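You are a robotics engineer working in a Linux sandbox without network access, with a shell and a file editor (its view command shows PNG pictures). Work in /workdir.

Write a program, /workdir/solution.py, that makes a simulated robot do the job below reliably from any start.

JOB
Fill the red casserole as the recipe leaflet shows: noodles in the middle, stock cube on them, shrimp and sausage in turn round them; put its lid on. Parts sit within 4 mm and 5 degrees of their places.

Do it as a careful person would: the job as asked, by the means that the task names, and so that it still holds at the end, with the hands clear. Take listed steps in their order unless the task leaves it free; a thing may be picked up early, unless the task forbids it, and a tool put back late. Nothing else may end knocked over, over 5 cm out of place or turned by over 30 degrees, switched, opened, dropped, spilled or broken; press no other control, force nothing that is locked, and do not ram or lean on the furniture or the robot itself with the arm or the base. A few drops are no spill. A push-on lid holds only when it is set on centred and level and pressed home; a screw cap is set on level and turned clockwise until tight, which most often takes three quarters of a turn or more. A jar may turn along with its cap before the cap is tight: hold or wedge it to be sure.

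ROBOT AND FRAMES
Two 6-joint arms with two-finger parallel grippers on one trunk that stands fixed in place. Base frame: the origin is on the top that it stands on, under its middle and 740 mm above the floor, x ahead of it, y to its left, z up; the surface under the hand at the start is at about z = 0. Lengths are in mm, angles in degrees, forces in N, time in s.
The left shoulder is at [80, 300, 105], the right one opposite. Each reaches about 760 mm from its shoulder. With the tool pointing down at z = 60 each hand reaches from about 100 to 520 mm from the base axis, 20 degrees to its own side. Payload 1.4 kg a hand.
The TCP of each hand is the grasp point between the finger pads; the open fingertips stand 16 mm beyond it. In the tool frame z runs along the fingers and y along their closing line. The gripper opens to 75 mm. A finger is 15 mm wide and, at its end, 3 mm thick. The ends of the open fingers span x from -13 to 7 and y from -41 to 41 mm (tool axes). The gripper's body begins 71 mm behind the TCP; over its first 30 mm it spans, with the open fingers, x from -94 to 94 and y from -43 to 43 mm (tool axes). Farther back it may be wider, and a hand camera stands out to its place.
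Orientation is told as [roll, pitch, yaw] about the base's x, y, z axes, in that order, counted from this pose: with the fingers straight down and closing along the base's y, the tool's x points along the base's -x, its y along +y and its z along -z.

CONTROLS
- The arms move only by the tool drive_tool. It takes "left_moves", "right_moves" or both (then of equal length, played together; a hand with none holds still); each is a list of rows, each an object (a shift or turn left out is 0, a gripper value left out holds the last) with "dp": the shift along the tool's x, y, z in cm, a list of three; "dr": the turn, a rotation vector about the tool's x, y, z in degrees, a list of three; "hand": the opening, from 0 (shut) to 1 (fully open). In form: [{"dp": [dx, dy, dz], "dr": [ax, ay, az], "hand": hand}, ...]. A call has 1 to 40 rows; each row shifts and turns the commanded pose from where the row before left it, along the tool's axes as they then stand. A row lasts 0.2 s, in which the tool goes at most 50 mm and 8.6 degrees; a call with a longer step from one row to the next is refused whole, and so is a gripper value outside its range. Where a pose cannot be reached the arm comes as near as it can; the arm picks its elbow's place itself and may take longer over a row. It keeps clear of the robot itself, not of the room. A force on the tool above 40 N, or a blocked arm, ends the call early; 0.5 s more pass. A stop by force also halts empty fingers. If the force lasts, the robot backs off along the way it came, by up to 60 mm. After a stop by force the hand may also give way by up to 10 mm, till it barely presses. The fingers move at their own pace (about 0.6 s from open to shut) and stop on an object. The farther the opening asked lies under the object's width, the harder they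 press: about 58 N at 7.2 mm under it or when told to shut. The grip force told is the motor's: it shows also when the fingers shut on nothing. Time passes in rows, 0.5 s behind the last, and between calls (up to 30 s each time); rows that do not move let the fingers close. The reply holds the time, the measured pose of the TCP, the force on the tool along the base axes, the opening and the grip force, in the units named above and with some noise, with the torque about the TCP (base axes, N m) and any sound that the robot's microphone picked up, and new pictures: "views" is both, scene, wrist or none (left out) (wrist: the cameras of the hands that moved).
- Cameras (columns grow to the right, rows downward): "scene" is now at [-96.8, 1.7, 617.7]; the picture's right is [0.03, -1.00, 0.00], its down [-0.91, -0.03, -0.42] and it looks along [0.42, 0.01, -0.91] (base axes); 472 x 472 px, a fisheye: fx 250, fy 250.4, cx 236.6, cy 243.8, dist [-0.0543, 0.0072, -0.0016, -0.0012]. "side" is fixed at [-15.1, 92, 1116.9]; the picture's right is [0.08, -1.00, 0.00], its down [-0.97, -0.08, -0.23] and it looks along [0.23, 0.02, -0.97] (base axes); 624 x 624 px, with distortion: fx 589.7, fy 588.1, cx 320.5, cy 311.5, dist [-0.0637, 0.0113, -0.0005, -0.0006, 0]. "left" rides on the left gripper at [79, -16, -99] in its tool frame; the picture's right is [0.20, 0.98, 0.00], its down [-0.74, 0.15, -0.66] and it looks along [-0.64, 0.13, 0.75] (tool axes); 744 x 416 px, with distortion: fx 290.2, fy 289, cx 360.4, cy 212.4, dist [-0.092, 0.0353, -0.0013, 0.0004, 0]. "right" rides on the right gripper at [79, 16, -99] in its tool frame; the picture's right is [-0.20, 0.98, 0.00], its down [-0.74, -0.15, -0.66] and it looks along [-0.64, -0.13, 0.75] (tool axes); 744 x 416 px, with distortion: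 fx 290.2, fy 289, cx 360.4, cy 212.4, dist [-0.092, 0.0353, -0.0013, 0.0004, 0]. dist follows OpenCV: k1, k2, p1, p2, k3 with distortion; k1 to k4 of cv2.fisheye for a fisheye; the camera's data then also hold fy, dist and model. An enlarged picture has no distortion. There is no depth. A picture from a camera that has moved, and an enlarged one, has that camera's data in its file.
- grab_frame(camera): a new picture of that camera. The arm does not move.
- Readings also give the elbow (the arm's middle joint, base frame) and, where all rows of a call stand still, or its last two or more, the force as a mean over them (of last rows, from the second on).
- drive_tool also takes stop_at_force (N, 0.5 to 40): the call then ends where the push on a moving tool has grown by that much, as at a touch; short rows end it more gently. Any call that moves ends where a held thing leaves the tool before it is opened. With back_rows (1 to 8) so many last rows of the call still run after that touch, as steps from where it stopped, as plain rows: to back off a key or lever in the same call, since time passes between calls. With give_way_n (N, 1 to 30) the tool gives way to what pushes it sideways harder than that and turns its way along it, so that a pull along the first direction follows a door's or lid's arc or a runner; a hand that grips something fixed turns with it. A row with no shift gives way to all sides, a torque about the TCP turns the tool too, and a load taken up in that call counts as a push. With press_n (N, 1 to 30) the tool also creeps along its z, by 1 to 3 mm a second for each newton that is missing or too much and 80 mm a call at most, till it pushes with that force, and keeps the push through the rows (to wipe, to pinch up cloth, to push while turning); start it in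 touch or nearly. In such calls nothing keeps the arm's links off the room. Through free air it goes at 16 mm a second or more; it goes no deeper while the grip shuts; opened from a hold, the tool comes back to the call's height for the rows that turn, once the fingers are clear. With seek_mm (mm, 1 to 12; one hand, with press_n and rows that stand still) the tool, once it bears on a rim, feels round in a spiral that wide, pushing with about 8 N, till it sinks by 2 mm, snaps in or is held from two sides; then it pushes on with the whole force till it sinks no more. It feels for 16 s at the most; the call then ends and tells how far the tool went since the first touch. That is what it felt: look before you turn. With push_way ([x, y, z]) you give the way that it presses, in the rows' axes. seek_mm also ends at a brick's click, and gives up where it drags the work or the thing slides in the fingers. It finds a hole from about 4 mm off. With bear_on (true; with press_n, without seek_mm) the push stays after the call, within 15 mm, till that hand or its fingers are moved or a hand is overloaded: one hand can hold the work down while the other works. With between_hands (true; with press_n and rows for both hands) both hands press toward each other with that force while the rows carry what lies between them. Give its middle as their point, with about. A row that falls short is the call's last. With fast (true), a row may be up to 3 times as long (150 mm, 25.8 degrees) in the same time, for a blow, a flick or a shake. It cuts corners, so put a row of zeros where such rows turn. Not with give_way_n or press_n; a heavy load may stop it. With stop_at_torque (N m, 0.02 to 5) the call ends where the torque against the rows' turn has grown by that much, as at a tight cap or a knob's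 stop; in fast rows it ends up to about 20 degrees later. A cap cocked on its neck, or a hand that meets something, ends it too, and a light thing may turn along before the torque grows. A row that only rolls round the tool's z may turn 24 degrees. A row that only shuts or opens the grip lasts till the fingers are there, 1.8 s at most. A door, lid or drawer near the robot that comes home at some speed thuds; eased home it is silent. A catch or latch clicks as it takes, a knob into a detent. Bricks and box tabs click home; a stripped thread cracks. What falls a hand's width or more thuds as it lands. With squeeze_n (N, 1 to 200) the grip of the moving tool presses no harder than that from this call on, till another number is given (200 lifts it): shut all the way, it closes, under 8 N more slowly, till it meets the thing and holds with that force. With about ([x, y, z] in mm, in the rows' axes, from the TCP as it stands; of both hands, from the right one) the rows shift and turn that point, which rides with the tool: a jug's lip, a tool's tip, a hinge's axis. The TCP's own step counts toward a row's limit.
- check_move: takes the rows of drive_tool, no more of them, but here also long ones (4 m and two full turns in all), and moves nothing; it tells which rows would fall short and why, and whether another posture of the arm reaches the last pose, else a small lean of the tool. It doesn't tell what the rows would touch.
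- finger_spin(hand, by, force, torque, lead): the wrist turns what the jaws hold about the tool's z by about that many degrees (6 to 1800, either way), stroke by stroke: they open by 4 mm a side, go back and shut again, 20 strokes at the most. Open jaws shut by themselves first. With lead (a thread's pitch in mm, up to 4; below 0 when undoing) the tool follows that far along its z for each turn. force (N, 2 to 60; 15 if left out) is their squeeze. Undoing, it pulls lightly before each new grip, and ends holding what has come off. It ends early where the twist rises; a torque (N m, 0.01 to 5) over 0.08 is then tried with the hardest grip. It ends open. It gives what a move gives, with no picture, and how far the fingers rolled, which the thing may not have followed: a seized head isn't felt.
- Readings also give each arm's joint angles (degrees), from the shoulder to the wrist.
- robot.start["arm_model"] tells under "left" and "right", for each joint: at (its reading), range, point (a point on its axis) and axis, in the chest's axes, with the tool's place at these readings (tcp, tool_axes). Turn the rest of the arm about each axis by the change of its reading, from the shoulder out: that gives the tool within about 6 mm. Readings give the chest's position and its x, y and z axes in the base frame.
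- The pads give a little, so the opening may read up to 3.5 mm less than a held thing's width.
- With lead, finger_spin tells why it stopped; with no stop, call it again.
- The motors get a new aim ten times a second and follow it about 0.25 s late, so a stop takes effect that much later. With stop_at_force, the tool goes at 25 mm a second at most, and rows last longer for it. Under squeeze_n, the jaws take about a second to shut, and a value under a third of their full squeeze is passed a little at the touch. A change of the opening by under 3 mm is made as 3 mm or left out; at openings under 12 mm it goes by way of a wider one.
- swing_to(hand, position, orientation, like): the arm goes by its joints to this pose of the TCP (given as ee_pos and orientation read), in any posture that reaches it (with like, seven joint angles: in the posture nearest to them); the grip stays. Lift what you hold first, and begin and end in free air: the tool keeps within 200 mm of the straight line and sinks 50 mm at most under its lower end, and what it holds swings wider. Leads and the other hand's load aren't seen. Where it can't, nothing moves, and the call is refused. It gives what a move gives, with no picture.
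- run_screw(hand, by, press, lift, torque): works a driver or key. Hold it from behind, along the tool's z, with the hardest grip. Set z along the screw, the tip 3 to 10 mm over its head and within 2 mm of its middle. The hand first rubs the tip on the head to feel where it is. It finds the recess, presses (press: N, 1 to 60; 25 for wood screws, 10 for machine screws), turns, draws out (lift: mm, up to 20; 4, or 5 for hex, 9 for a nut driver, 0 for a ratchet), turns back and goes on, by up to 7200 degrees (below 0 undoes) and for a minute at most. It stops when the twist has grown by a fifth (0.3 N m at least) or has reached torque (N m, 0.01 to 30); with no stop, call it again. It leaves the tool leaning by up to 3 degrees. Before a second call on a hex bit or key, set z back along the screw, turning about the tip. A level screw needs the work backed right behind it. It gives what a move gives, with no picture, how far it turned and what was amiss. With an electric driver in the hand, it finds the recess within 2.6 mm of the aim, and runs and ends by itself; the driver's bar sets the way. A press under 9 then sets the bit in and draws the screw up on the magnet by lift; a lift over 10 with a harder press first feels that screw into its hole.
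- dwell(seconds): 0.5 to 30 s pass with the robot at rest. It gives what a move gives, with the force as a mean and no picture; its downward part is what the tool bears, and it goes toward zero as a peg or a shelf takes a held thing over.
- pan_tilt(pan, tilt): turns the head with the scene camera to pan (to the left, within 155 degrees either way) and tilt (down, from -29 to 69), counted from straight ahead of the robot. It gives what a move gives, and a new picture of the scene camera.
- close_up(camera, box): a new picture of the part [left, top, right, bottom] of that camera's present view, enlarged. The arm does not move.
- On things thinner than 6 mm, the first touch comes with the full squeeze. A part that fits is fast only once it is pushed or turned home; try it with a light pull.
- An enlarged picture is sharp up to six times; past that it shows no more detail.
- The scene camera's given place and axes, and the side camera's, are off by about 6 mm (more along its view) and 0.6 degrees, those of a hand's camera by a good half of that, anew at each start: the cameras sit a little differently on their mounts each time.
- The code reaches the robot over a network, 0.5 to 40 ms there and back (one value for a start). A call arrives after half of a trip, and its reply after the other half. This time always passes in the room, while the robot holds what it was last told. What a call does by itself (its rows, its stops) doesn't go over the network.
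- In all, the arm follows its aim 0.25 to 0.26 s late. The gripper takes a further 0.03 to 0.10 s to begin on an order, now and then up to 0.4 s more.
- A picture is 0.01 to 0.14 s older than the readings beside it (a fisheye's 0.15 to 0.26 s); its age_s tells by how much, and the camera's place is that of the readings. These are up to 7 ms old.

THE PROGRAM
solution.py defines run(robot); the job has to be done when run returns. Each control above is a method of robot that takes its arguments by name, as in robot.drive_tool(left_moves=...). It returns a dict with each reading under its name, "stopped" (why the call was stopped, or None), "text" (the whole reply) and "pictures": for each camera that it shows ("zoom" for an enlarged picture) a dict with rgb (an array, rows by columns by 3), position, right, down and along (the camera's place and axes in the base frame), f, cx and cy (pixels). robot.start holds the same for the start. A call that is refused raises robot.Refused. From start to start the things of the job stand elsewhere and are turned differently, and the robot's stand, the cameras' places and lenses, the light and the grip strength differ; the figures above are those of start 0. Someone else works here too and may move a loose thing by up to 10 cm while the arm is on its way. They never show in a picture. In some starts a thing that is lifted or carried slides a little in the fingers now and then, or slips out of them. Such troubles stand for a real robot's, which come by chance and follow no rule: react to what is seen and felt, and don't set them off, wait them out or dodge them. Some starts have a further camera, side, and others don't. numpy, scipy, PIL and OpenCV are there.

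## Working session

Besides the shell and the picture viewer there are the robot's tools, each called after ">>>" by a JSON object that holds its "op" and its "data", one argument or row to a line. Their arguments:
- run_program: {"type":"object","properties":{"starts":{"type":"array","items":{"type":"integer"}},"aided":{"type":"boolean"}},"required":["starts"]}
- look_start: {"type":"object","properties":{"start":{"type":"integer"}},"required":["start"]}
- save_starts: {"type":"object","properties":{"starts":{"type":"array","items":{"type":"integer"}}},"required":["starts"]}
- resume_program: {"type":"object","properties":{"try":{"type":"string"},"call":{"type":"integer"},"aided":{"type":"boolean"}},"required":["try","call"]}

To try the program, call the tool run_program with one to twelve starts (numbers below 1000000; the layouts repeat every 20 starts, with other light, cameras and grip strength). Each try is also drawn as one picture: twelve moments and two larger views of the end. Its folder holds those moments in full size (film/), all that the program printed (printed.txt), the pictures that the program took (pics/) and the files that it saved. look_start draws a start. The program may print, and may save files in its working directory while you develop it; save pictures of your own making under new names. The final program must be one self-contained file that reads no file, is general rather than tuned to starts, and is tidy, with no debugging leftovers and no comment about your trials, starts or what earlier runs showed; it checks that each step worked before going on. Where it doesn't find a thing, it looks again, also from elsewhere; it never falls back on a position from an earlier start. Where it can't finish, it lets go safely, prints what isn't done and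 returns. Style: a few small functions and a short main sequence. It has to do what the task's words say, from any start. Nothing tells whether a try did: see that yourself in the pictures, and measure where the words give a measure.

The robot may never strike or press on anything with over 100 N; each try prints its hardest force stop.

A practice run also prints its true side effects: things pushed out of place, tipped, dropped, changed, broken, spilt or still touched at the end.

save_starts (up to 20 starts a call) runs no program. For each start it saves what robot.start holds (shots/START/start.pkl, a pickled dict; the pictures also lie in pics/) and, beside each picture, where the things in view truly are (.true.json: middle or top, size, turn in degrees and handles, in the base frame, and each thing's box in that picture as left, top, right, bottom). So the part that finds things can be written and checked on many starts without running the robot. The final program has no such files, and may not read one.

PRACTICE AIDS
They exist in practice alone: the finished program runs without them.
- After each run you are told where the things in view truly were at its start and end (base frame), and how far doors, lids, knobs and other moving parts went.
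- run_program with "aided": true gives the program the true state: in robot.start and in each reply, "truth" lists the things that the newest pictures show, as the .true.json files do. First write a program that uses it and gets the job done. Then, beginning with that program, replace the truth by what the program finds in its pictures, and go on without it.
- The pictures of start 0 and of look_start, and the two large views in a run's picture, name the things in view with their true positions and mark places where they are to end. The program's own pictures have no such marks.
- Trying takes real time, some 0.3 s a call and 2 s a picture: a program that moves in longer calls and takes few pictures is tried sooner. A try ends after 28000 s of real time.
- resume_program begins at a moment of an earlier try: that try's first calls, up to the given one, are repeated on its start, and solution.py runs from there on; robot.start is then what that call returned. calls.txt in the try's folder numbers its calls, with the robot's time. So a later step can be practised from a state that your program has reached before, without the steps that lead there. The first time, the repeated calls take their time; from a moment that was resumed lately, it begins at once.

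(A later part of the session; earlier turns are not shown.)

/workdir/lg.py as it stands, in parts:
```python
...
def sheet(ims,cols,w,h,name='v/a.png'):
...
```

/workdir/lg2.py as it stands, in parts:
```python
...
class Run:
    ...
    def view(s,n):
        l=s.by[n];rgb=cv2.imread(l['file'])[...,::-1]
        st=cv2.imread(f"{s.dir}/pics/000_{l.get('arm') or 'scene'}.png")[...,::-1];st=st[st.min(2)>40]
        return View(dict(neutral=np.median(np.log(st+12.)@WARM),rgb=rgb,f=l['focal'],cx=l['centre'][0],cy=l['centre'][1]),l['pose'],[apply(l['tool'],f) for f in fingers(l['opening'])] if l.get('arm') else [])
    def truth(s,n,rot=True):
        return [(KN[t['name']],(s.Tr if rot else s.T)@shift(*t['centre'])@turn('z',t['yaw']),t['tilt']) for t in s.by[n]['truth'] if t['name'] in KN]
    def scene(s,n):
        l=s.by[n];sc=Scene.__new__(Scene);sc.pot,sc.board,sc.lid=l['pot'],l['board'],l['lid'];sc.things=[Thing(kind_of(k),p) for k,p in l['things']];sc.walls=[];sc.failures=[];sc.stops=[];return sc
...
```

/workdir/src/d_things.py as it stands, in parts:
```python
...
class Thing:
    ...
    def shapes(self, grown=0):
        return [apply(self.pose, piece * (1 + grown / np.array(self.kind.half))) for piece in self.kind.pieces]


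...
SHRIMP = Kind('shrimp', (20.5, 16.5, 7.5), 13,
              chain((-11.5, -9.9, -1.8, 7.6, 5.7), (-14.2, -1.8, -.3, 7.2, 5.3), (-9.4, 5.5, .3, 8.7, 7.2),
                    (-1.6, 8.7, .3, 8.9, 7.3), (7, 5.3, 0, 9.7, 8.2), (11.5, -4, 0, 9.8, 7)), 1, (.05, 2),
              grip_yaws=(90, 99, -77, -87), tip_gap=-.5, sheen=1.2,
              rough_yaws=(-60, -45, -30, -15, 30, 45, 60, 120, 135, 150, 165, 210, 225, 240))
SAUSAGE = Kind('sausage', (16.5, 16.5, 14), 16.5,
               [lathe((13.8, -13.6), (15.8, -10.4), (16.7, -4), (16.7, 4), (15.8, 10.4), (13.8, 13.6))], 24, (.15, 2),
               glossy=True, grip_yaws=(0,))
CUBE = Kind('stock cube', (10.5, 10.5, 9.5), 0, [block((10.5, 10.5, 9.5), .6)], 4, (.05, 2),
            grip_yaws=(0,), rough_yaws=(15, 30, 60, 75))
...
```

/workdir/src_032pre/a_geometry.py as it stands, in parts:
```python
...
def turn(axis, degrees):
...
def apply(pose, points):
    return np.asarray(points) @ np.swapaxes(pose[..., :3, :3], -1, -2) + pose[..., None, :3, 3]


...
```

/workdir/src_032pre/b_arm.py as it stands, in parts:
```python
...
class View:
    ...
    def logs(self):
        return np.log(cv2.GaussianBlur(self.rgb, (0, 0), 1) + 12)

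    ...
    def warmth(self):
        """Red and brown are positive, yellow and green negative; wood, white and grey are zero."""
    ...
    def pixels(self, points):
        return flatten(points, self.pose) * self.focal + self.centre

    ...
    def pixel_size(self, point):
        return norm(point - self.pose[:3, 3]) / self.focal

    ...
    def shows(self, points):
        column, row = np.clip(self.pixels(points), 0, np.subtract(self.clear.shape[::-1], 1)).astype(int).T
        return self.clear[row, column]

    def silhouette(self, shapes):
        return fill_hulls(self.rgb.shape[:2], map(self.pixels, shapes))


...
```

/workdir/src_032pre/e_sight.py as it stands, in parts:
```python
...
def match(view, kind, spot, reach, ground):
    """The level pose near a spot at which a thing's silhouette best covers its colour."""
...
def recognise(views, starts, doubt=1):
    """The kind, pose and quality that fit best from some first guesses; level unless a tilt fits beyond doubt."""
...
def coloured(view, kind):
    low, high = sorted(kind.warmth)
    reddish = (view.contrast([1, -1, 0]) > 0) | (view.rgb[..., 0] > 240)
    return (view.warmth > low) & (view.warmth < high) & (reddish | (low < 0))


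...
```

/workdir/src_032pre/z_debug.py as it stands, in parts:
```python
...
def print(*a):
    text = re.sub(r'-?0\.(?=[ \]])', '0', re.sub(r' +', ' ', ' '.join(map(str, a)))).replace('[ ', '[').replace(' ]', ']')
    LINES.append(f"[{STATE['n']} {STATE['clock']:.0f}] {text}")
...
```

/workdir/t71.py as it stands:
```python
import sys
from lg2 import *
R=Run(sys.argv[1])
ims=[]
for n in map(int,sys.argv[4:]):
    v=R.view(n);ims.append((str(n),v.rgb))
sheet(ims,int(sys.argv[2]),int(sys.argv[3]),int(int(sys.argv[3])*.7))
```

```bash
cd /workdir && grep -c "" runs/0*/dbg.txt | wc -l; grep -H "left the tool\|slipped out\|SLID" runs/*/dbg.txt | grep -v "Looking again: the .* arm was stopped" | cut -c1-150; for f in $(grep -l "left the tool\|slipped out" runs/*/dbg.txt); do echo $f; grep -B6 "STOP.*left the tool\|slipped out" $f | grep " move\|grip" | cut -c1-120; done
```

```text
64
runs/022_start10/dbg.txt:[143 242] STOP stopped in row 5 (right hand): the held thing left the tool; the commanded pose is now the measured one [] [34
runs/022_start10/dbg.txt:[143 242] TRIAL yaw 95 tilt 0 gap 1.5 side 0.0 N 6 dz 0.4 up 0.5 q 0.74 open 38.6 before <0.0 -0.3 -1.3 -0 t0> gripped <-2.0 
runs/022_start10/dbg.txt:[255 439] STOP stopped in row 5 (right hand): the held thing left the tool; the commanded pose is now the measured one [] [20
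runs/022_start10/dbg.txt:[255 439] TRIAL yaw 105 tilt -38 gap 0.9 side -2.2 N 15 dz -1.4 up -0.7 q 0.76 open 35.6 before <0.1 0.3 0.7 0 t0> gripped <-
runs/022_start10/dbg.txt:[296 509] STOP stopped in row 4 (right hand): the held thing left the tool; the commanded pose is now the measured one [] [19
runs/022_start10/dbg.txt:[296 509] TRIAL yaw 115 tilt -38 gap 2.0 side -0.3 N 6 dz -1.2 up -0.9 q 0.77 open 36.4 before <-0.3 -0.8 0.5 -0 t0> gripped 
runs/022_start10/dbg.txt:[380 652] STOP stopped in row 5 (right hand): the held thing left the tool; the commanded pose is now the measured one [] [46
runs/022_start10/dbg.txt:[380 652] other yaw 95 tilt -38 gap 0.3 side 2.9 N 15 dz -0.3 up -0.1 q 0.80 open 37.5 before <0.3 -0.4 -1.2 2 t0> gripped <0
runs/022_start10/dbg.txt:[536 921] STOP stopped in row 4 (right hand): the held thing left the tool; the commanded pose is now the measured one [] [44
runs/022_start10/dbg.txt:[536 921] TRIAL yaw 115 tilt -38 gap 1.4 side -2.3 N 15 dz -1.4 up -1.1 q 0.78 open 35.8 before <1.1 -0.1 0.7 0 t0> gripped <
runs/022_start10/dbg.txt:[565 967] STOP stopped in row 1 (right hand): the held thing left the tool; the commanded pose is now the measured one [] [44
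runs/022_start12/dbg.txt:[226 360] STOP stopped in row 4 (right hand): the held thing left the tool; the commanded pose is now the measured one [] [58
runs/022_start12/dbg.txt:[226 360] TRIAL yaw 115 tilt -20 gap 1.5 side 0.0 N 15 dz 1.2 up -0.7 q 0.79 open 36.5 before <1.1 1.2 -1.9 1 t0> gripped <2.
runs/022_start12/dbg.txt:[257 397] STOP stopped in row 5 (right hand): the held thing left the tool; the commanded pose is now the measured one [] [42
runs/022_start12/dbg.txt:[257 397] TRIAL yaw 105 tilt -38 gap 1.4 side -0.1 N 6 dz 0.5 up -0.2 q 0.85 open 38.5 before <-0.8 0.9 -1.1 -0 t1> gripped <
runs/022_start12/dbg.txt:[345 543] STOP stopped in row 4 (right hand): the held thing left the tool; the commanded pose is now the measured one [] [64
runs/022_start12/dbg.txt:[345 543] TRIAL yaw 105 tilt -38 gap 2.2 side -3.2 N 6 dz 1.1 up 0.2 q 0.69 open 36.0 before <1.5 0.6 -2.0 0 t0> gripped <1.5
runs/022_start12/dbg.txt:[541 863] STOP stopped in row 5 (right hand): the held thing left the tool; the commanded pose is now the measured one [] [46
runs/022_start12/dbg.txt:[541 863] TRIAL yaw 105 tilt -38 gap -0.8 side -3.0 N 15 dz 0.5 up 0.7 q 0.61 open 37.2 before <0.7 1.8 -1.4 -1 t1> gripped <
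runs/022_start13/dbg.txt:[77 124] STOP stopped in row 5 (right hand): the held thing left the tool; the commanded pose is now the measured one [] [84.
runs/022_start13/dbg.txt:[77 124] TRIAL yaw 95 tilt -38 gap 1.5 side 0.4 N 15 dz 1.2 up 1.5 q 0.82 open 35.0 before <2.8 -0.9 -2.1 1 t0> gripped <5.8 
runs/022_start13/dbg.txt:[182 299] STOP stopped in row 5 (right hand): the held thing left the tool; the commanded pose is now the measured one [] [49
runs/022_start13/dbg.txt:[182 299] TRIAL yaw 115 tilt -38 gap 0.9 side -1.1 N 6 dz -0.8 up 0.8 q 0.75 open 36.6 before <1.8 -1.0 -0.2 -0 t0> gripped <
runs/022_start13/dbg.txt:[203 334] STOP stopped in row 5 (right hand): the held thing left the tool; the commanded pose is now the measured one [] [51
runs/022_start13/dbg.txt:[203 334] TRIAL yaw 115 tilt -38 gap 1.3 side -0.5 N 6 dz -0.7 up -0.6 q 0.74 open 37.0 before <1.6 -1.5 -0.0 0 t0> gripped <
runs/022_start13/dbg.txt:[244 410] STOP stopped in row 5 (right hand): the held thing left the tool; the commanded pose is now the measured one [] [53
runs/022_start13/dbg.txt:[244 410] TRIAL yaw 115 tilt -38 gap 2.4 side -0.9 N 15 dz -1.0 up -0.3 q 0.76 open 36.0 before <1.5 -0.6 0.2 1 t0> gripped <
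runs/022_start13/dbg.txt:[336 567] STOP stopped in row 6 (right hand): the held thing left the tool; the commanded pose is now the measured one [] [58
runs/022_start13/dbg.txt:[336 567] TRIAL yaw 115 tilt -38 gap 0.9 side -3.3 N 15 dz -0.3 up -0.9 q 0.79 open 35.6 before <1.7 -0.2 -0.5 -0 t0> gripped
runs/022_start2/dbg.txt:[133 206] STOP stopped in row 4 (right hand): the held thing left the tool; the commanded pose is now the measured one [] [54.
runs/022_start2/dbg.txt:[133 206] TRIAL yaw 115 tilt -38 gap -1.5 side 2.3 N 15 dz 1.1 up 3.3 q 0.87 open 35.9 before <2.0 -0.1 -1.9 -1 t0> gripped <2
runs/022_start2/dbg.txt:[352 564] STOP stopped in row 1 (right hand): the held thing left the tool; the commanded pose is now the measured one [] [51.
runs/022_start2/dbg.txt:[352 564] TRIAL yaw 115 tilt -38 gap 2.5 side -2.4 N 15 dz -0.2 up 0.4 q 0.84 open 32.5 before <0.5 0.8 -0.4 1 t0> gripped <4.
runs/022_start2/dbg.txt:[373 600] STOP stopped in row 12 (right hand): the held thing left the tool; the commanded pose is now the measured one [] [50
runs/022_start2/dbg.txt:[373 600] TRIAL yaw 115 tilt -38 gap -0.3 side -1.8 N 15 dz -0.4 up -0.5 q 0.84 open 36.7 before <0.3 0.6 -0.3 -0 t0> gripped 
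runs/022_start6/dbg.txt:[320 495] STOP stopped in row 5 (right hand): the held thing left the tool; the commanded pose is now the measured one [] [14.
runs/022_start6/dbg.txt:[320 495] TRIAL yaw 115 tilt -38 gap -0.3 side -1.1 N 15 dz 1.3 up -0.9 q 0.65 open 35.9 before <0.9 -0.7 -2.2 1 t0> gripped <
runs/022_start6/dbg.txt:[498 751] STOP stopped in row 5 (right hand): the held thing left the tool; the commanded pose is now the measured one [] [69.
runs/022_start6/dbg.txt:[498 751] TRIAL yaw 115 tilt -38 gap 2.0 side -1.0 N 6 dz -0.5 up -1.1 q 0.89 open 36.3 before <-0.4 -0.8 -0.1 -1 t0> gripped 
runs/022_start9/dbg.txt:[67 109] STOP stopped in row 6 (right hand): the held thing left the tool; the commanded pose is now the measured one [] [44. 
runs/022_start9/dbg.txt:[67 109] TRIAL yaw 115 tilt -38 gap -0.2 side 0.8 N 6 dz 0.3 up -0.5 q 0.68 open 37.5 before <2.5 0.6 -1.0 -0 t0> gripped <2.5
runs/022_start9/dbg.txt:[110 184] STOP stopped in row 4 (right hand): the held thing left the tool; the commanded pose is now the measured one [] [45.
runs/022_start9/dbg.txt:[110 184] TRIAL yaw 105 tilt -38 gap 1.8 side -3.4 N 15 dz 1.0 up 0.2 q 0.80 open 34.7 before <2.7 1.5 -1.7 0 t0> gripped <1.7
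runs/022_start9/dbg.txt:[379 626] STOP stopped in row 5 (right hand): the held thing left the tool; the commanded pose is now the measured one [] [48.
runs/022_start9/dbg.txt:[379 626] TRIAL yaw 115 tilt -38 gap 0.8 side 3.3 N 6 dz 1.0 up 0.2 q 0.80 open 36.7 before <2.6 0.8 -1.6 1 t0> gripped <1.6 1
runs/022_start9/dbg.txt:[452 743] STOP stopped in row 1 (right hand): the held thing left the tool; the commanded pose is now the measured one [] [55.
runs/022_start9/dbg.txt:[604 975] STOP stopped in row 1 (right hand): the held thing left the tool; the commanded pose is now the measured one [] [54.
runs/022_start9/dbg.txt:[632 1012] STOP stopped in row 5 (right hand): the held thing left the tool; the commanded pose is now the measured one [] [57
runs/022_start9/dbg.txt:[632 1012] TRIAL yaw 115 tilt -38 gap 2.4 side 0.4 N 15 dz 0.2 up -0.6 q 0.68 open 36.7 before <3.0 -0.4 -0.9 1 t0> gripped <3
runs/028_start43/dbg.txt:[467 671] STOP stopped in row 34 (right hand): the held thing left the tool; the commanded pose is now the measured one [] [5
runs/028_start43/dbg.txt:[1009 1344] STOP stopped in row 16 (left hand): the held thing left the tool; the commanded pose is now the measured one [] [
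runs/029_start44/dbg.txt:[991 1365] STOP stopped in row 4 (left hand): the held thing left the tool; the commanded pose is now the measured one [] [-4
runs/029_start47/dbg.txt:[675 980] STOP stopped in row 7 (left hand): the held thing left the tool; the commanded pose is now the measured one [] [-28
runs/029_start47/dbg.txt:[1061 1409] STOP stopped in row 10 (left hand): the held thing left the tool; the commanded pose is now the measured one [] [
runs/029_start52/dbg.txt:[464 648] STOP stopped in row 11 (right hand): the held thing left the tool; the commanded pose is now the measured one [] [5
runs/029_start52/dbg.txt:[1350 1846]  SLID
runs/029_start52/dbg.txt:[2471 3343] STOP stopped in row 11 (right hand): the held thing left the tool; the commanded pose is now the measured one [] 
runs/029_start59/dbg.txt:[504 677] STOP stopped in row 13 (right hand): the held thing left the tool; the commanded pose is now the measured one [] [6
runs/030_start52/dbg.txt:[388 568] STOP stopped in row 6 (left hand): the held thing left the tool; the commanded pose is now the measured one [] [-15
runs/030_start52/dbg.txt:[432 621] STOP stopped in row 5 (left hand): the held thing left the tool; the commanded pose is now the measured one [] [-17
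runs/030_start52/dbg.txt:[478 681] Looking again: the shrimp has slipped out
runs/030_start52/dbg.txt:[523 740] Looking again: the shrimp has slipped out
runs/030_start52/dbg.txt:[565 789] STOP stopped in row 5 (left hand): the held thing left the tool; the commanded pose is now the measured one [] [-22
runs/030_start52/dbg.txt:[609 841] STOP stopped in row 4 (left hand): the held thing left the tool; the commanded pose is now the measured one [] [-22
runs/030_start52/dbg.txt:[655 901] Looking again: the shrimp has slipped out
runs/030_start52/dbg.txt:[786 1095] STOP stopped in row 8 (left hand): the held thing left the tool; the commanded pose is now the measured one [] [-6
runs/030_start63/dbg.txt:[348 512] STOP stopped in row 6 (right hand): the held thing left the tool; the commanded pose is now the measured one [] [5.
runs/030_start68/dbg.txt:[908 1318] STOP stopped in row 11 (right hand): the held thing left the tool; the commanded pose is now the measured one [] [
runs/031_start64/dbg.txt:[549 802]  SLID
runs/032_start96/dbg.txt:[409 596] STOP stopped in row 9 (right hand): the held thing left the tool; the commanded pose is now the measured one [] [39
runs/022_start10/dbg.txt
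[84 136] nopivotTRIAL yaw 115 tilt 0 gap 1.5 side 0.0 N 6 dz -2.2 up 0.4 q 0.80 open 37.7 before <0.4 0.0 1.6 0 t0> grip
[104 175] other yaw 105 tilt -38 gap 1.3 side 3.1 N 15 dz -0.3 up -1.0 q 0.79 open 38.0 before <0.4 -0.9 -0.8 2 t0> grip
[128 214] TRIAL yaw 105 tilt -38 gap -0.7 side 1.6 N 15 dz -1.3 up -0.4 q 0.78 open 37.6 before <-0.5 -0.2 0.7 1 t0> gri
[196 334] TRIAL yaw 95 tilt -38 gap -0.0 side 3.3 N 6 dz -0.6 up -0.7 q 0.79 open 37.8 before <0.7 -1.0 -0.0 1 t0> gripp
[214 367] TRIAL yaw 115 tilt -38 gap -1.4 side 1.5 N 15 dz -1.2 up 0.6 q 0.58 open 36.9 before <0.5 -1.0 0.6 1 t0> gripp
[240 412] nopivotTRIAL yaw 115 tilt 0 gap 1.5 side 0.0 N 15 dz -0.7 up 0.1 q 0.80 open 37.0 before <-0.3 0.1 -0.3 0 t0> 
[255 439] TRIAL yaw 105 tilt -38 gap 0.9 side -2.2 N 15 dz -1.4 up -0.7 q 0.76 open 35.6 before <0.1 0.3 0.7 0 t0> gripp
[282 484] TRIAL yaw 105 tilt -20 gap 1.5 side 0.0 N 15 dz -1.2 up 1.0 q 0.79 open 37.6 before <0.3 -0.5 0.5 0 t0> grippe
[324 556] nopivotTRIAL yaw 105 tilt 0 gap 1.5 side 0.0 N 6 dz -0.5 up 0.0 q 0.84 open 38.4 before <0.4 0.1 -0.3 0 t0> gr
[347 597] other yaw 105 tilt -38 gap -0.8 side -0.8 N 6 dz -1.2 up -0.9 q 0.81 open 38.9 before <-0.0 0.3 0.5 1 t0> grip
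[367 630] TRIAL yaw 115 tilt -38 gap 2.2 side 0.2 N 6 dz -1.4 up -0.2 q 0.78 open 18.0 before <0.4 -0.9 0.7 -0 t0> gripp
[482 826] TRIAL yaw 95 tilt -38 gap 1.9 side 1.9 N 6 dz -0.8 up -0.2 q 0.75 open 39.0 before <0.3 -0.9 0.0 1 t0> gripped
[500 860] TRIAL yaw 95 tilt -38 gap 0.4 side 1.2 N 15 dz -1.1 up 0.3 q 0.66 open 38.0 before <0.2 -0.9 0.4 1 t0> gripped
[525 901] TRIAL yaw 95 tilt -38 gap 1.5 side 2.7 N 15 dz -1.1 up -0.1 q 0.66 open 37.4 before <0.5 -0.9 0.5 1 t0> grippe
[536 921] TRIAL yaw 115 tilt -38 gap 1.4 side -2.3 N 15 dz -1.4 up -1.1 q 0.78 open 35.8 before <1.1 -0.1 0.7 0 t0> grip
runs/022_start12/dbg.txt
[167 263] TRIAL yaw 105 tilt 0 gap 1.5 side 0.0 N 6 dz -1.0 up -0.5 q 0.82 open 37.7 before <1.3 0.8 0.2 0 t0> gripped <
[190 300] TRIAL yaw 105 tilt -38 gap 1.9 side 0.8 N 6 dz 0.3 up -0.8 q 0.72 open 37.9 before <0.7 1.2 -0.9 -0 t0> grippe
[212 338] TRIAL yaw 95 tilt -38 gap 0.9 side -2.7 N 15 dz 1.2 up 0.8 q 0.75 open 0.0 before <1.4 0.8 -1.8 -1 t0> gripped
[226 360] TRIAL yaw 115 tilt -20 gap 1.5 side 0.0 N 15 dz 1.2 up -0.7 q 0.79 open 36.5 before <1.1 1.2 -1.9 1 t0> grippe
[286 445] TRIAL yaw 95 tilt -38 gap -1.2 side -2.6 N 6 dz 0.6 up 0.1 q 0.83 open 38.2 before <-0.2 0.7 -1.3 -1 t1> gripp
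[311 484] TRIAL yaw 95 tilt -38 gap -1.2 side -2.9 N 15 dz 0.2 up -0.6 q 0.52 open 37.9 before <1.2 0.4 -1.3 -0 t0> grip
[333 521] TRIAL yaw 105 tilt -38 gap 0.8 side 2.6 N 6 dz -0.0 up 0.2 q 0.63 open 38.4 before <0.7 1.9 -0.6 -0 t1> grippe
[488 768] TRIAL yaw 115 tilt -38 gap 0.4 side -0.9 N 6 dz -0.3 up 0.8 q 0.56 open 18.1 before <0.6 0.5 -0.5 0 t0> grippe
[510 805] TRIAL yaw 105 tilt -20 gap 1.5 side 0.0 N 15 dz 0.2 up -0.8 q 0.59 open 37.8 before <0.3 1.2 -1.1 -2 t1> gripp
[529 840] TRIAL yaw 115 tilt -38 gap -1.4 side -2.2 N 15 dz -1.0 up 1.0 q 0.60 open 36.0 before <1.2 0.4 0.3 0 t0> gripp
runs/022_start13/dbg.txt
[62 97] TRIAL yaw 105 tilt -20 gap 1.5 side 0.0 N 6 dz -0.6 up -0.5 q 0.79 open 38.0 before <3.1 -0.2 -0.1 0 t0> gripped
[142 233] TRIAL yaw 115 tilt 0 gap 1.5 side 0.0 N 6 dz -1.4 up -0.6 q 0.83 open 35.6 before <1.3 -2.4 0.5 1 t0> gripped 
[167 273] TRIAL yaw 95 tilt -38 gap -0.4 side -1.2 N 15 dz -0.2 up -0.8 q 0.84 open 38.0 before <1.5 -1.5 -0.5 -0 t0> gr
[182 299] TRIAL yaw 115 tilt -38 gap 0.9 side -1.1 N 6 dz -0.8 up 0.8 q 0.75 open 36.6 before <1.8 -1.0 -0.2 -0 t0> grip
[203 334] TRIAL yaw 115 tilt -38 gap 1.3 side -0.5 N 6 dz -0.7 up -0.6 q 0.74 open 37.0 before <1.6 -1.5 -0.0 0 t0> grip
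[230 383] TRIAL yaw 95 tilt -38 gap -0.6 side 2.8 N 15 dz -0.2 up -0.4 q 0.84 open 38.0 before <1.0 -2.2 -0.7 -1 t0> gri
[275 462] TRIAL yaw 115 tilt 0 gap 1.5 side 0.0 N 6 dz -1.2 up -0.0 q 0.85 open 37.6 before <2.1 -0.9 0.5 1 t0> gripped 
[298 502] TRIAL yaw 95 tilt -38 gap 1.7 side 1.2 N 15 dz 0.5 up 0.3 q 0.82 open 37.6 before <2.5 0.4 -1.2 0 t0> gripped 
[322 540] TRIAL yaw 95 tilt -38 gap 0.3 side -1.7 N 15 dz -0.2 up -0.9 q 0.77 open 37.6 before <2.0 -1.0 -0.9 -0 t0> gri
runs/022_start2/dbg.txt
[78 125] other yaw 95 tilt -38 gap 0.0 side -0.7 N 6 dz -0.8 up 0.4 q 0.78 open 39.0 before <0.3 0.9 0.1 1 t0> gripped <
[101 163] TRIAL yaw 115 tilt -38 gap 0.0 side 2.4 N 6 dz 1.1 up -1.1 q 0.76 open 37.8 before <1.2 0.9 -1.8 -0 t0> grippe
[297 475] TRIAL yaw 95 tilt -38 gap -0.8 side 1.8 N 6 dz 0.1 up -0.4 q 0.75 open 37.2 before <0.4 0.9 -0.8 0 t0> gripped
[317 507] TRIAL yaw 105 tilt -20 gap 1.5 side 0.0 N 6 dz -0.9 up -0.5 q 0.85 open 38.8 before <-0.3 1.4 0.3 0 t0> grippe
[340 544] TRIAL yaw 115 tilt -38 gap -1.4 side 2.3 N 15 dz -0.5 up 0.5 q 0.84 open 36.7 before <-0.3 0.9 -0.2 1 t0> grip
[352 564] TRIAL yaw 115 tilt -38 gap 2.5 side -2.4 N 15 dz -0.2 up 0.4 q 0.84 open 32.5 before <0.5 0.8 -0.4 1 t0> gripp
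runs/022_start6/dbg.txt
[259 390] nopivotTRIAL yaw 95 tilt -20 gap 1.5 side 0.0 N 15 dz -1.5 up -0.3 q 0.85 open 37.8 before <0.4 0.1 -0.0 0 t0>
[284 434] other yaw 95 tilt -38 gap -0.8 side -1.0 N 6 dz -3.0 up 1.6 q 0.74 open 40.6 before <1.0 0.2 2.3 1 t0> gripped
[308 473] TRIAL yaw 105 tilt -38 gap -0.5 side 1.3 N 15 dz -0.7 up 0.3 q 0.87 open 37.4 before <-0.2 -0.0 0.1 -1 t0> gri
[414 627] TRIAL yaw 115 tilt 0 gap 1.5 side 0.0 N 6 dz -2.1 up 0.3 q 0.86 open 37.4 before <0.1 -0.6 1.5 0 t0> gripped <
[445 673] TRIAL yaw 95 tilt 0 gap 1.5 side 0.0 N 6 dz -0.4 up -0.4 q 0.89 open 38.6 before <0.8 -0.7 -0.2 1 t0> gripped 
[475 716] TRIAL yaw 95 tilt 0 gap 1.5 side 0.0 N 6 dz 1.3 up 0.6 q 0.79 open 38.6 before <0.9 -1.8 -1.9 1 t0> gripped <-
runs/022_start9/dbg.txt
[56 87] TRIAL yaw 105 tilt -38 gap -1.3 side -2.4 N 6 dz 0.1 up 1.0 q 0.83 open 38.9 before <1.9 0.5 -0.8 1 t0> gripped 
[67 109] TRIAL yaw 115 tilt -38 gap -0.2 side 0.8 N 6 dz 0.3 up -0.5 q 0.68 open 37.5 before <2.5 0.6 -1.0 -0 t0> grippe
[98 160] TRIAL yaw 95 tilt -38 gap 1.4 side 1.5 N 15 dz -0.7 up -0.8 q 0.63 open 38.1 before <2.2 0.1 -0.0 1 t0> gripped
[320 525] TRIAL yaw 105 tilt -38 gap -0.8 side -1.3 N 6 dz 1.3 up -0.4 q 0.82 open 39.2 before <3.1 1.5 -2.0 1 t0> gripp
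[346 566] TRIAL yaw 95 tilt -38 gap -0.7 side 0.4 N 15 dz 1.1 up -0.3 q 0.81 open 37.8 before <3.0 0.8 -1.8 1 t0> grippe
[366 602] TRIAL yaw 115 tilt -38 gap 1.1 side 3.1 N 15 dz -0.2 up -0.2 q 0.78 open 37.0 before <2.6 1.3 -0.4 2 t0> gripp
[411 676] TRIAL yaw 105 tilt 0 gap 1.5 side 0.0 N 15 dz -0.8 up -1.0 q 0.71 open 38.1 before <2.6 -0.5 0.1 1 t0> gripped
[437 718] TRIAL yaw 115 tilt 0 gap 1.5 side 0.0 N 15 dz 1.9 up -0.0 q 0.88 open 37.0 before <2.9 1.5 -2.6 0 t0> gripped 
[540 872] TRIAL yaw 105 tilt 0 gap 1.5 side 0.0 N 6 dz 1.8 up -0.1 q 0.86 open 38.9 before <3.2 1.0 -2.4 0 t0> gripped <
[566 913] TRIAL yaw 95 tilt 0 gap 1.5 side 0.0 N 15 dz 0.8 up -0.5 q 0.83 open 38.1 before <3.5 1.2 -1.4 1 t0> gripped <
[592 952] TRIAL yaw 95 tilt -38 gap 0.9 side 2.9 N 6 dz 0.3 up -0.5 q 0.77 open 38.1 before <2.7 1.1 0.0 1 t2> gripped <
runs/028_start43/dbg.txt
[447 630]  move shrimp [540 -241. 8.] right 84 -> [165. -142. 16.] 0.0
[465 660]  grip 38.3 of 41.3 left [-1.2 0.5 0.1 0.5 -0.6 -0.3] <1.7 2.9 -0.2 2 t0> <1.7 2.9 -0.2 2 t1>
[990 1307]  move sausage [156. -284. 23.] left 100 -> [321. 9. 19.] 0.0
[1008 1340]  grip 32.8 of 33.4 left [-2.2 1.4 -1.5 0 -0.3 -0.3] <-0.1 -3.0 0.8 0 t0> <0.9 -4.0 1.8 0 t4>
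runs/029_start44/dbg.txt
[976 1341]  move sausage [297. 91. 19.] left 18 -> [296. 89. 19.] 0.0
[990 1364]  grip 34.4 of 33.4 left [1. -0.2 0 -0.3 0.9 0.2] <-1.3 -0.4 0.1 0 t0> <-0.4 1.6 0.1 0 t1>
runs/029_start47/dbg.txt
[656 949]  move sausage [352. 68. 19.] left 17 -> [354. 71. 19.] 0.0
[674 977]  grip 33.8 of 33.4 left [0.7 -1.6 -1.3 0.7 0.6 -0.5] <-1.7 -1.1 1.4 0 t0> <-1.7 -1.1 1.4 0 t3>
[1048 1386]  move lid [380 400 52.] left 4 -> [383. 141. 110] 0.0
[1060 1406]  grip 35.1 of 34.0 left [-0.7 0.3 0.1 0 0.6 0.1] <-2.2 -1.1 -0.8 0 t0> <-2.2 -0.1 -0.8 0 t0>
runs/029_start52/dbg.txt
[448 620]  move shrimp [200 -20 8.] right 78 -> [195. -20 8.] 0.0
[463 645]  grip 38.7 of 42.7 left [0.9 0.7 0.4 0.4 0.1 0.3] <1.4 0.1 -1.5 1 t0> <4.4 2.0 -1.5 -2 t0>
[2458 3318]  move shrimp [196. -18. 8.] right 78 -> [195. -20 8.] 0.0
[2470 3339]  grip 39.0 of 42.7 left [0.7 2. -0.2 0 0.5 0.3] <1.7 -0.9 -1.0 1 t0> <4.7 2.1 -1.0 -3 t1>
runs/029_start59/dbg.txt
[500 667]  grip 38.9 of 41.3 left [3.4 1.5 -1.1 -0.7 0.8 0.1] <-0.1 0.1 -1.8 2 t0> <-2.1 0.1 -1.8 2 t0>
runs/030_start52/dbg.txt
[384 558]  grip 39.2 of 41.8 left [-1.9 -1.8 0 0 -0.3 0] <1.6 0.3 1.3 0 t0> <0.6 -0.7 1.3 1 t0>
[413 589]  move shrimp [430 203. 13.] left 89 -> [345. -20 16.] 0.0
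[431 619]  grip 28.7 of 35.1 left [-1.6 -1.1 0 0.2 0.2 -0.3] <0.9 0.6 -0.2 -2 t0> <6.9 -2.5 -0.2 19 t0>
[457 642]  move shrimp [436. 195. 13.] left 81 -> [345. -20 16.] 0.0
[475 674]  grip 28.1 of 35.1 left [-2.4 -0.9 -1.2 0 -0.2 0.5] <1.5 0.3 1.0 -1 t0> <1.5 -2.7 2.0 -6 t2>
[501 700]  move shrimp [436. 191. 13.] left 81 -> [345. -20 16.] 0.0
[520 733]  grip 28.1 of 35.1 left [-1.9 -1.5 -0.9 0 -0.2 0.3] <1.6 0.5 0.8 -1 t0> <0.5 -2.5 0.8 -6 t1>
[546 759]  move shrimp [435. 185. 13.] left 84 -> [345. -20 16.] 0.0
[564 787]  grip 26.9 of 35.1 left [-1.4 -1.2 -0.8 -0.3 -0.2 0.6] <0.6 0.6 0.1 -1 t0> <-1.5 -3.4 1.1 -3 t2>
[590 810]  move shrimp [434. 180 13.] left 89 -> [345. -20 16.] 0.0
[608 839]  grip 29.8 of 35.1 left [-1.6 -1.8 -1. 0 0.1 0.3] <0.5 1.5 0.7 -1 t0> <-1.6 -2.5 1.7 -8 t2>
[634 862]  move shrimp [432. 176. 13.] left 86 -> [345. -20 16.] 0.0
[652 895]  grip 28.4 of 35.1 left [-1.4 -1.5 -0.5 -0.1 0.1 0.5] <0.5 1.4 0.3 -2 t0> <-0.5 -2.6 0.3 -5 t0>
[785 1092]  grip 32.7 of 33.4 left [-1.4 1.3 0.6 -0.1 -0.4 0.4] <-2.0 0.2 2.6 0 t27> <-2.0 -1.8 3.6 0 t27>
runs/030_start63/dbg.txt
[329 474]  move shrimp [535. -245. 8.] right 73 -> [285. -223. 16.] 0.0
[347 509]  grip 27.3 of 35.1 left [-1.5 -0.8 0.1 0.2 0.1 0.1] <2.1 2.3 -0.2 1 t0> <2.1 -1.7 -0.2 -4 t0>
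runs/030_start68/dbg.txt
[894 1288]  move stock cube [209. -193. 14.] right 7 -> [248. 176. 38.] 0.0
[907 1314]  grip 20.6 of 21.0 left [-0.9 0.4 0.7 -1.6 0.3 -0.1] <0.2 -2.1 1.4 -0 t0> <0.2 -2.1 1.4 1 t1>
runs/032_start96/dbg.txt
[393 550]  move shrimp [336. -103. 17.] right 78 -> [195. -85. 8.] 0.0
[408 593]  grip 39.0 of 42.5 left [-0.4 -0.3 -0.5 0.4 0.6 0.2] <2.1 1.2 -1.2 2 t0> <1.1 0.2 -1.2 3 t0>
```

```bash
cd /workdir && python3 - <<'E'
from lg2 import *
R=Run('032_start96')
for l in R.log:
    if 700<l['n']<757: print(l['n'],l['by'][-3:],l.get('arm'),None if l.get('at') is None else l['at'].round(),[(k[0][:2],p[:2,3].round()) for k,p in l['things'] if k[0][:2] in('sh','th') and norm(p[:2,3]-R.pot0[:2,3])>110 and p[1,3]>-230])
E
python3 t71.py 032_start96 3 600 396 402 431 441 453 713
```

```text
701 ['fill', 'fill_one', 'inspect'] left [264. 120.  12.] []
702 ['fill', 'fill_one', 'inspect'] left [415. 176.  13.] []
704 ['survey', 'follow_casserole', 'find_casserole'] None None []
705 ['survey', 'follow_casserole', 'find_casserole'] None None []
706 ['fill', 'survey', 'find_board_and_lid'] None None []
707 ['fill', 'survey', 'scan'] None None []
708 ['fill', 'survey', 'scan'] None None []
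709 ['fill', 'survey', 'scan'] None None []
710 ['fill', 'survey', 'scan'] None None []
711 ['fill', 'survey', 'scan'] None None []
712 ['fill', 'survey', 'scan'] None None []
713 ['fill', 'survey', 'scan'] None None []
714 ['fill', 'survey', 'scan'] None None []
716 ['fill_one', 'search', 'look_down'] left [174. -53.  11.] []
720 ['fill_one', 'search', 'look_down'] right [ 391. -318.    5.] []
722 ['fill_one', 'search', 'look_down'] right [ 586. -125.   10.] []
725 ['fill_one', 'search', 'look_down'] left [340. -18.  15.] []
727 ['fill_one', 'search', 'look_down'] left [483.  65.  15.] []
729 ['fill_one', 'search', 'look_down'] left [483. 230.  15.] []
731 ['fill_one', 'search', 'look_down'] left [340. 312.  15.] []
734 ['fill_one', 'search', 'look_down'] right [197. 230.  15.] []
736 ['fill_one', 'search', 'look_down'] right [197.  65.  15.] []
739 ['fill_one', 'search', 'look_down'] left [384. -90.  15.] []
742 ['fill_one', 'search', 'look_down'] right [ 384. -210.   15.] []
745 ['fill_one', 'search', 'look_down'] left [264. -90.  15.] []
747 ['fill_one', 'search', 'look_down'] left [ 264. -210.   15.] []
750 ['fill_one', 'search', 'look_down'] right [534. -90.  15.] []
752 ['fill_one', 'search', 'look_down'] right [ 534. -210.   15.] []
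754 ['fill_one', 'search', 'look_down'] right [664. -90.  15.] []
756 ['fill_one', 'search', 'look_down'] right [ 664. -210.   15.] []
```

View /workdir/v/a.png

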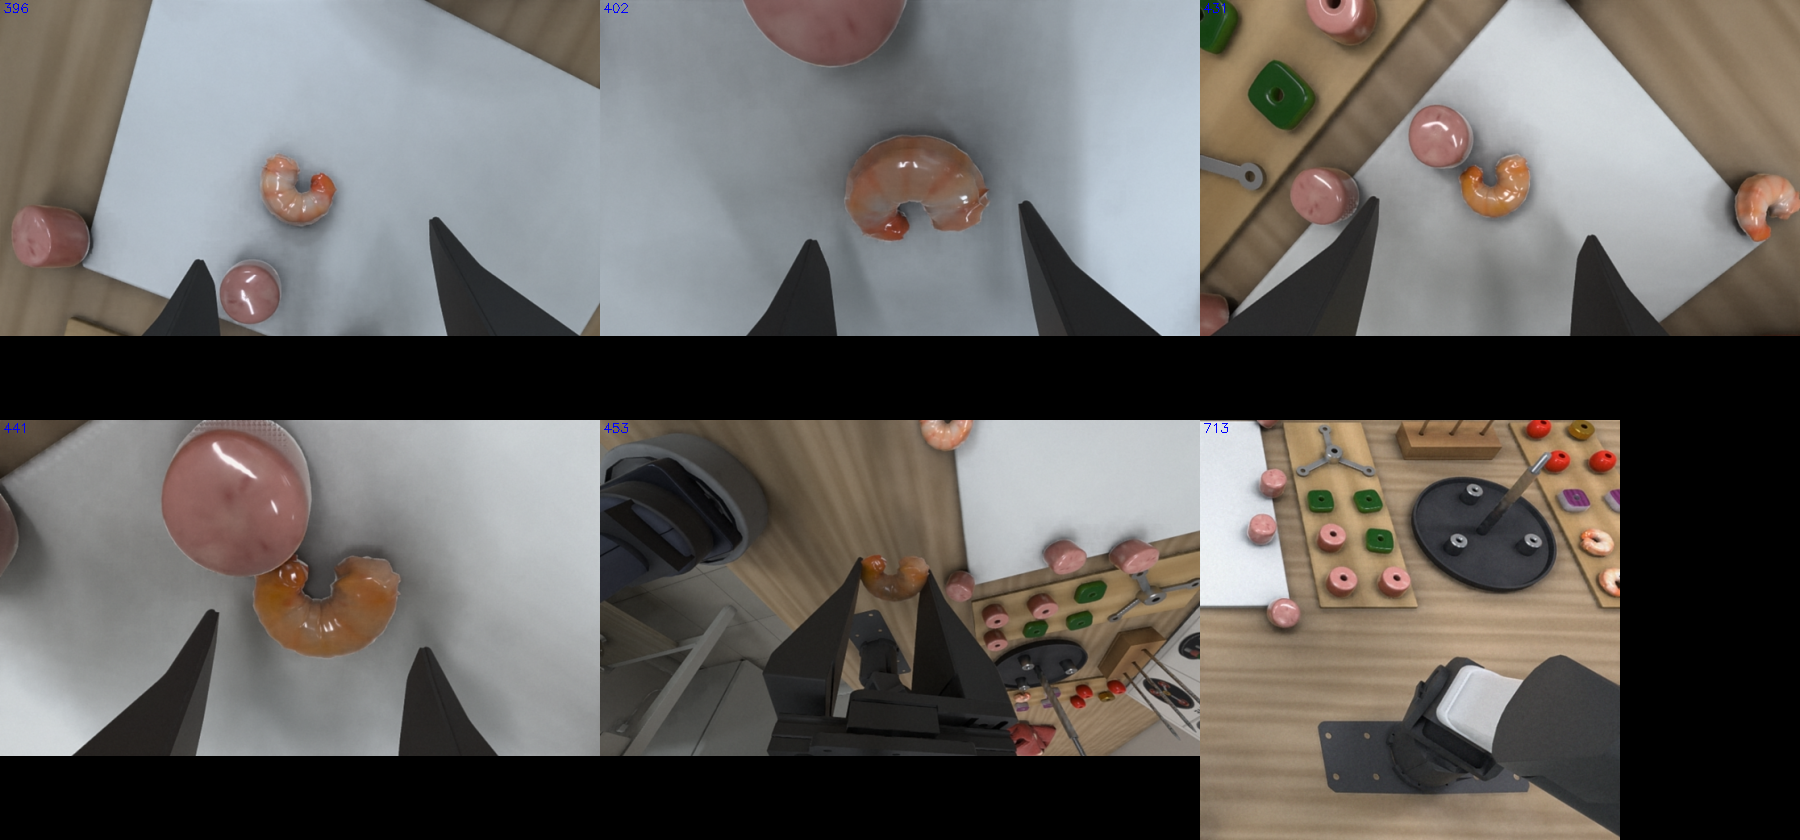

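```bash
cd /workdir && cat lg.py | head -30; cat > t78.py <<'E'
from lg2 import *
R=Run('032_start96')
OVER=replace(SHRIMP,half=(16.5,20.5,7.5),upright=SHRIMP,pieces=[apply(turn('y',180)@turn('z',90),p) for p in SHRIMP.pieces])
ims=[]
for n in [431,441,716,736,745]+[l['n'] for l in R.log if 700<l['n']<709 and 'scan' in l['by']]+[l['n'] for l in R.log if 417<l['n']<429 and 'scan' in l['by']]:
    v=R.view(n);sc=R.scene(n)
    ts=[t for t in R.truth(n) if t[0] is SHRIMP and t[2]>90]
    if not ts or not v.shows(ts[0][1][None,:3,3])[0]: continue
    p=ts[0][1][:3,3];out=[]
    for k in (SHRIMP,OVER,CUBE,SAUSAGE):
        kind,pose,q=recognise([v],[(k,match(v,k,p,20,sc.ground))]);body=v.silhouette(Thing(k,pose).shapes())
        out.append(f'{q:.2f} col {coloured(v,k)[body].mean():.2f} w{np.percentile(v.warmth[body],[10,50,97]).round(2).tolist()}')
    print(n,R.by[n].get('arm'),*out,sep=' | ')
    c=v.pixels(p[None])[0];s=40/v.pixel_size(p);M=np.float32([[s/150,0,c[0]-s],[0,s/150,c[1]-s]])
    for im in (v.rgb,np.dstack([np.clip(v.warmth*600+100,0,255)]*3)): ims.append((str(n),cv2.warpAffine(np.float32(im),M,(300,300),flags=cv2.WARP_INVERSE_MAP|cv2.INTER_LINEAR)))
sheet(ims,6,300,300)
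E
python3 t78.py
```

```text
import pickle,sys,time,glob
for f in('a_geometry','b_arm','c_casserole','d_things','e_sight','f_plan','g_scene','h_moves','i_main'): exec(compile(open(f'/workdir/src/{f}.py').read(),f'src/{f}.py','exec'))
np.set_printoptions(precision=1,suppress=True,linewidth=170)
KN={'boiled shrimp':SHRIMP,'smoked sausage chunk':SAUSAGE,'half noodle block':NOODLES,'stock cube':CUBE}
KK={k.name:k for k in KN.values()}
def load(*runs):
    out=[]
    for r in runs:
        for i,l in enumerate(pickle.load(open(f'/workdir/runs/{r}/log.pkl','rb'))['log']):
            l['id']=f"{r[:3]}.{r.split('start')[1]}:{i}";d=l['v']
            l['view']=View(dict(rgb=d['rgb'],f=d['focal'],cx=d['centre'][0],cy=d['centre'][1]),d['pose'],[apply(l['tool'],f) for f in fingers(l['opening'])] if l.get('tool') is not None else [])
            if l.get('kind'):
                T=[t for t in l['truth'] if t['name'] in KN and KN[t['name']].name==l['kind']]
                if T:
                    t=min(T,key=lambda t:norm(t['centre']-l['at']));l['P']=shift(*t['centre'])@turn('z',t['yaw']);l['tilt']=t['tilt']
            out.append(l)
    return out
def sheet(ims,cols,w,h,name='v/a.png'):
    rows=[]
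    for r in range(0,len(ims),cols):
        row=[]
        for n,im in ims[r:r+cols]:
            im=np.nan_to_num(im).clip(0,255).astype(np.uint8)
            if im.ndim==2: im=np.dstack([im]*3)
            k=min(w/im.shape[1],h/im.shape[0]);t=np.zeros((h,w,3),np.uint8);m=cv2.resize(im,None,fx=k,fy=k,interpolation=cv2.INTER_AREA)[:h,:w];t[:m.shape[0],:m.shape[1]]=m
            cv2.putText(t,n,(3,12),0,.42,(0,0,255),1);row.append(t)
        while len(row)<cols: row.append(np.zeros((h,w,3),np.uint8))
        rows.append(np.hstack(row))
    cv2.imwrite(name,np.vstack(rows)[...,::-1])
def draw(v,kind,P,pad=None,im=None,marks=True):
431 | left | 0.58 col 0.67 w[0.0, 0.08, 0.14] | 0.86 col 0.74 w[-0.02, 0.08, 0.17] | 0.39 col 0.83 w[0.03, 0.09, 0.15] | 0.41 col 0.04 w[0.02, 0.08, 0.16]
441 | left | 0.28 col 0.95 w[0.13, 0.29, 0.34] | 0.44 col 0.98 w[0.15, 0.29, 0.36] | 0.32 col 0.96 w[0.14, 0.29, 0.35] | 0.82 col 0.91 w[0.15, 0.29, 0.35]
716 | left | 0.30 col 0.45 w[0.01, 0.04, 0.13] | 0.35 col 0.46 w[0.0, 0.04, 0.13] | 0.50 col 0.29 w[-0.1, 0.02, 0.15] | 0.15 col 0.02 w[0.01, 0.05, 0.13]
736 | right | 0.26 col 0.63 w[0.02, 0.07, 0.13] | 0.41 col 0.62 w[0.01, 0.07, 0.14] | 0.46 col 0.41 w[0.0, 0.04, 0.15] | 0.11 col 0.00 w[0.0, 0.03, 0.12]
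745 | left | 0.34 col 0.39 w[-0.01, 0.03, 0.17] | 0.41 col 0.41 w[-0.02, 0.04, 0.17] | 0.47 col 0.37 w[-0.11, 0.03, 0.2] | 0.23 col 0.05 w[-0.02, 0.04, 0.17]
707 | None | 0.54 col 0.69 w[0.01, 0.07, 0.11] | 0.63 col 0.70 w[-0.01, 0.07, 0.11] | 0.53 col 0.86 w[0.04, 0.08, 0.11] | 0.07 col 0.00 w[0.01, 0.07, 0.11]
420 | None | 0.67 col 0.78 w[0.04, 0.09, 0.23] | 0.71 col 0.79 w[0.04, 0.09, 0.22] | 0.44 col 0.86 w[0.06, 0.1, 0.24] | 0.26 col 0.10 w[0.02, 0.09, 0.22]
421 | None | 0.71 col 0.84 w[0.03, 0.09, 0.23] | 0.75 col 0.85 w[0.04, 0.09, 0.22] | 0.46 col 0.90 w[0.05, 0.09, 0.25] | 0.31 col 0.10 w[0.02, 0.08, 0.22]
```

View /workdir/v/a.png

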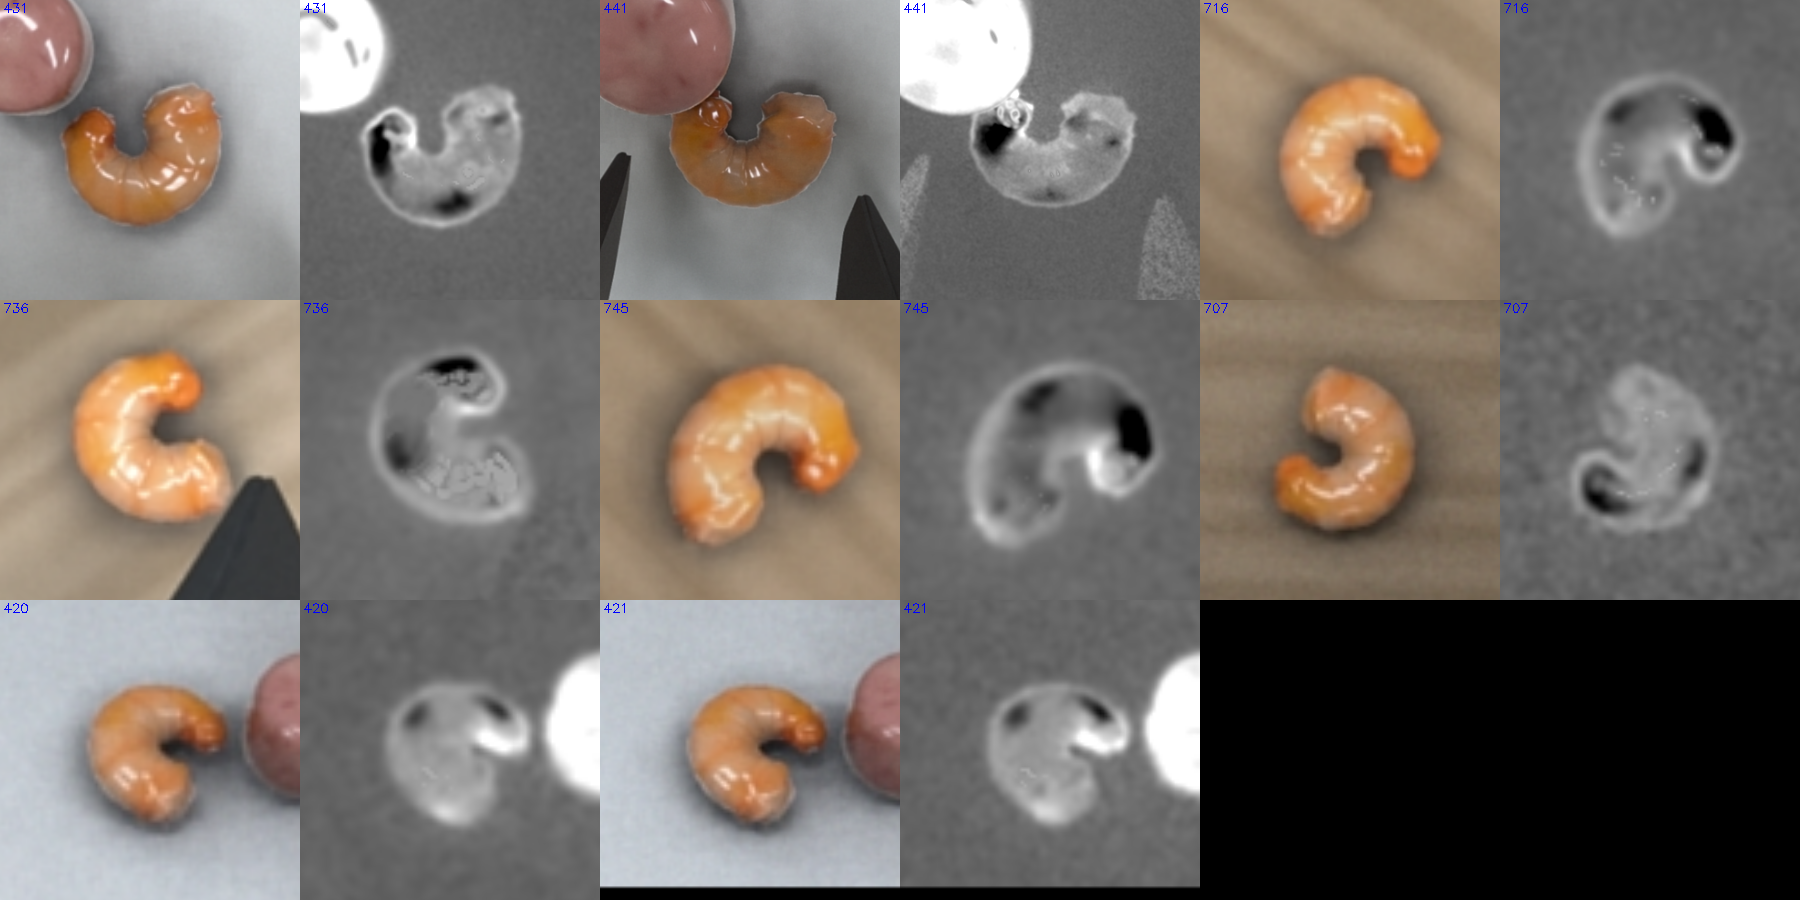

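```bash
cd /workdir && cat > t79.py <<'E'
from lg2 import *
R=Run('032_start96')
ims=[]
for r,ns,up in (('032_start96',[431,441,716,736,745,707,420],0),('032_start96',[396,480],1),('032_start88',None,1),('032_start84',None,1)):
  R=Run(r)
  if ns is None: ns=[l['n'] for l in R.log if 'size_up' in l['by'] and any(t[0] is SHRIMP and norm(t[1][:3,3]-l['at'])<15 and t[1][2,3]<9 for t in R.truth(l['n']))][:1]
  for n in ns:
    v=R.view(n);sc=R.scene(n)
    ts=[t for t in R.truth(n) if t[0] is SHRIMP and (t[2]>90 if not up else norm(t[1][:3,3]-R.by[n]['at'])<15)]
    p=ts[0][1][:3,3]
    red=v.logs@np.float32([1,-1,0]);print(r,n,np.percentile(red[::4,::4],[10,25,50,75,90]).round(2).tolist())
    red=red-np.percentile(red[::4,::4],75)
    c=v.pixels(p[None])[0];s=40/v.pixel_size(p);M=np.float32([[s/100,0,c[0]-s],[0,s/100,c[1]-s]])
    for im in (v.rgb,np.dstack([np.clip(red*500+80,0,255)]*3),np.dstack([np.clip(red/.12-.5,0,1)*255]*3)): ims.append((str(n),cv2.warpAffine(np.float32(im),M,(200,200),flags=cv2.WARP_INVERSE_MAP|cv2.INTER_LINEAR)))
sheet(ims,9,200,200)
E
python3 t79.py
```

```text
032_start96 431 [-0.02, -0.01, 0.03, 0.14, 0.18]
032_start96 441 [-0.02, -0.02, -0.01, 0.02, 0.3]
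032_start96 716 [-0.01, 0.02, 0.12, 0.14, 0.16]
032_start96 736 [-0.05, -0.02, 0.09, 0.1, 0.11]
032_start96 745 [-0.01, -0.0, 0.12, 0.14, 0.17]
032_start96 707 [-0.03, -0.02, 0.12, 0.13, 0.15]
032_start96 420 [-0.03, -0.02, 0.12, 0.13, 0.16]
032_start96 396 [-0.06, -0.06, -0.05, 0.09, 0.1]
032_start96 480 [-0.06, -0.01, 0.09, 0.1, 0.18]
032_start88 290 [-0.04, -0.02, -0.01, 0.11, 0.13]
032_start84 307 [0.09, 0.19, 0.19, 0.2, 0.21]
```

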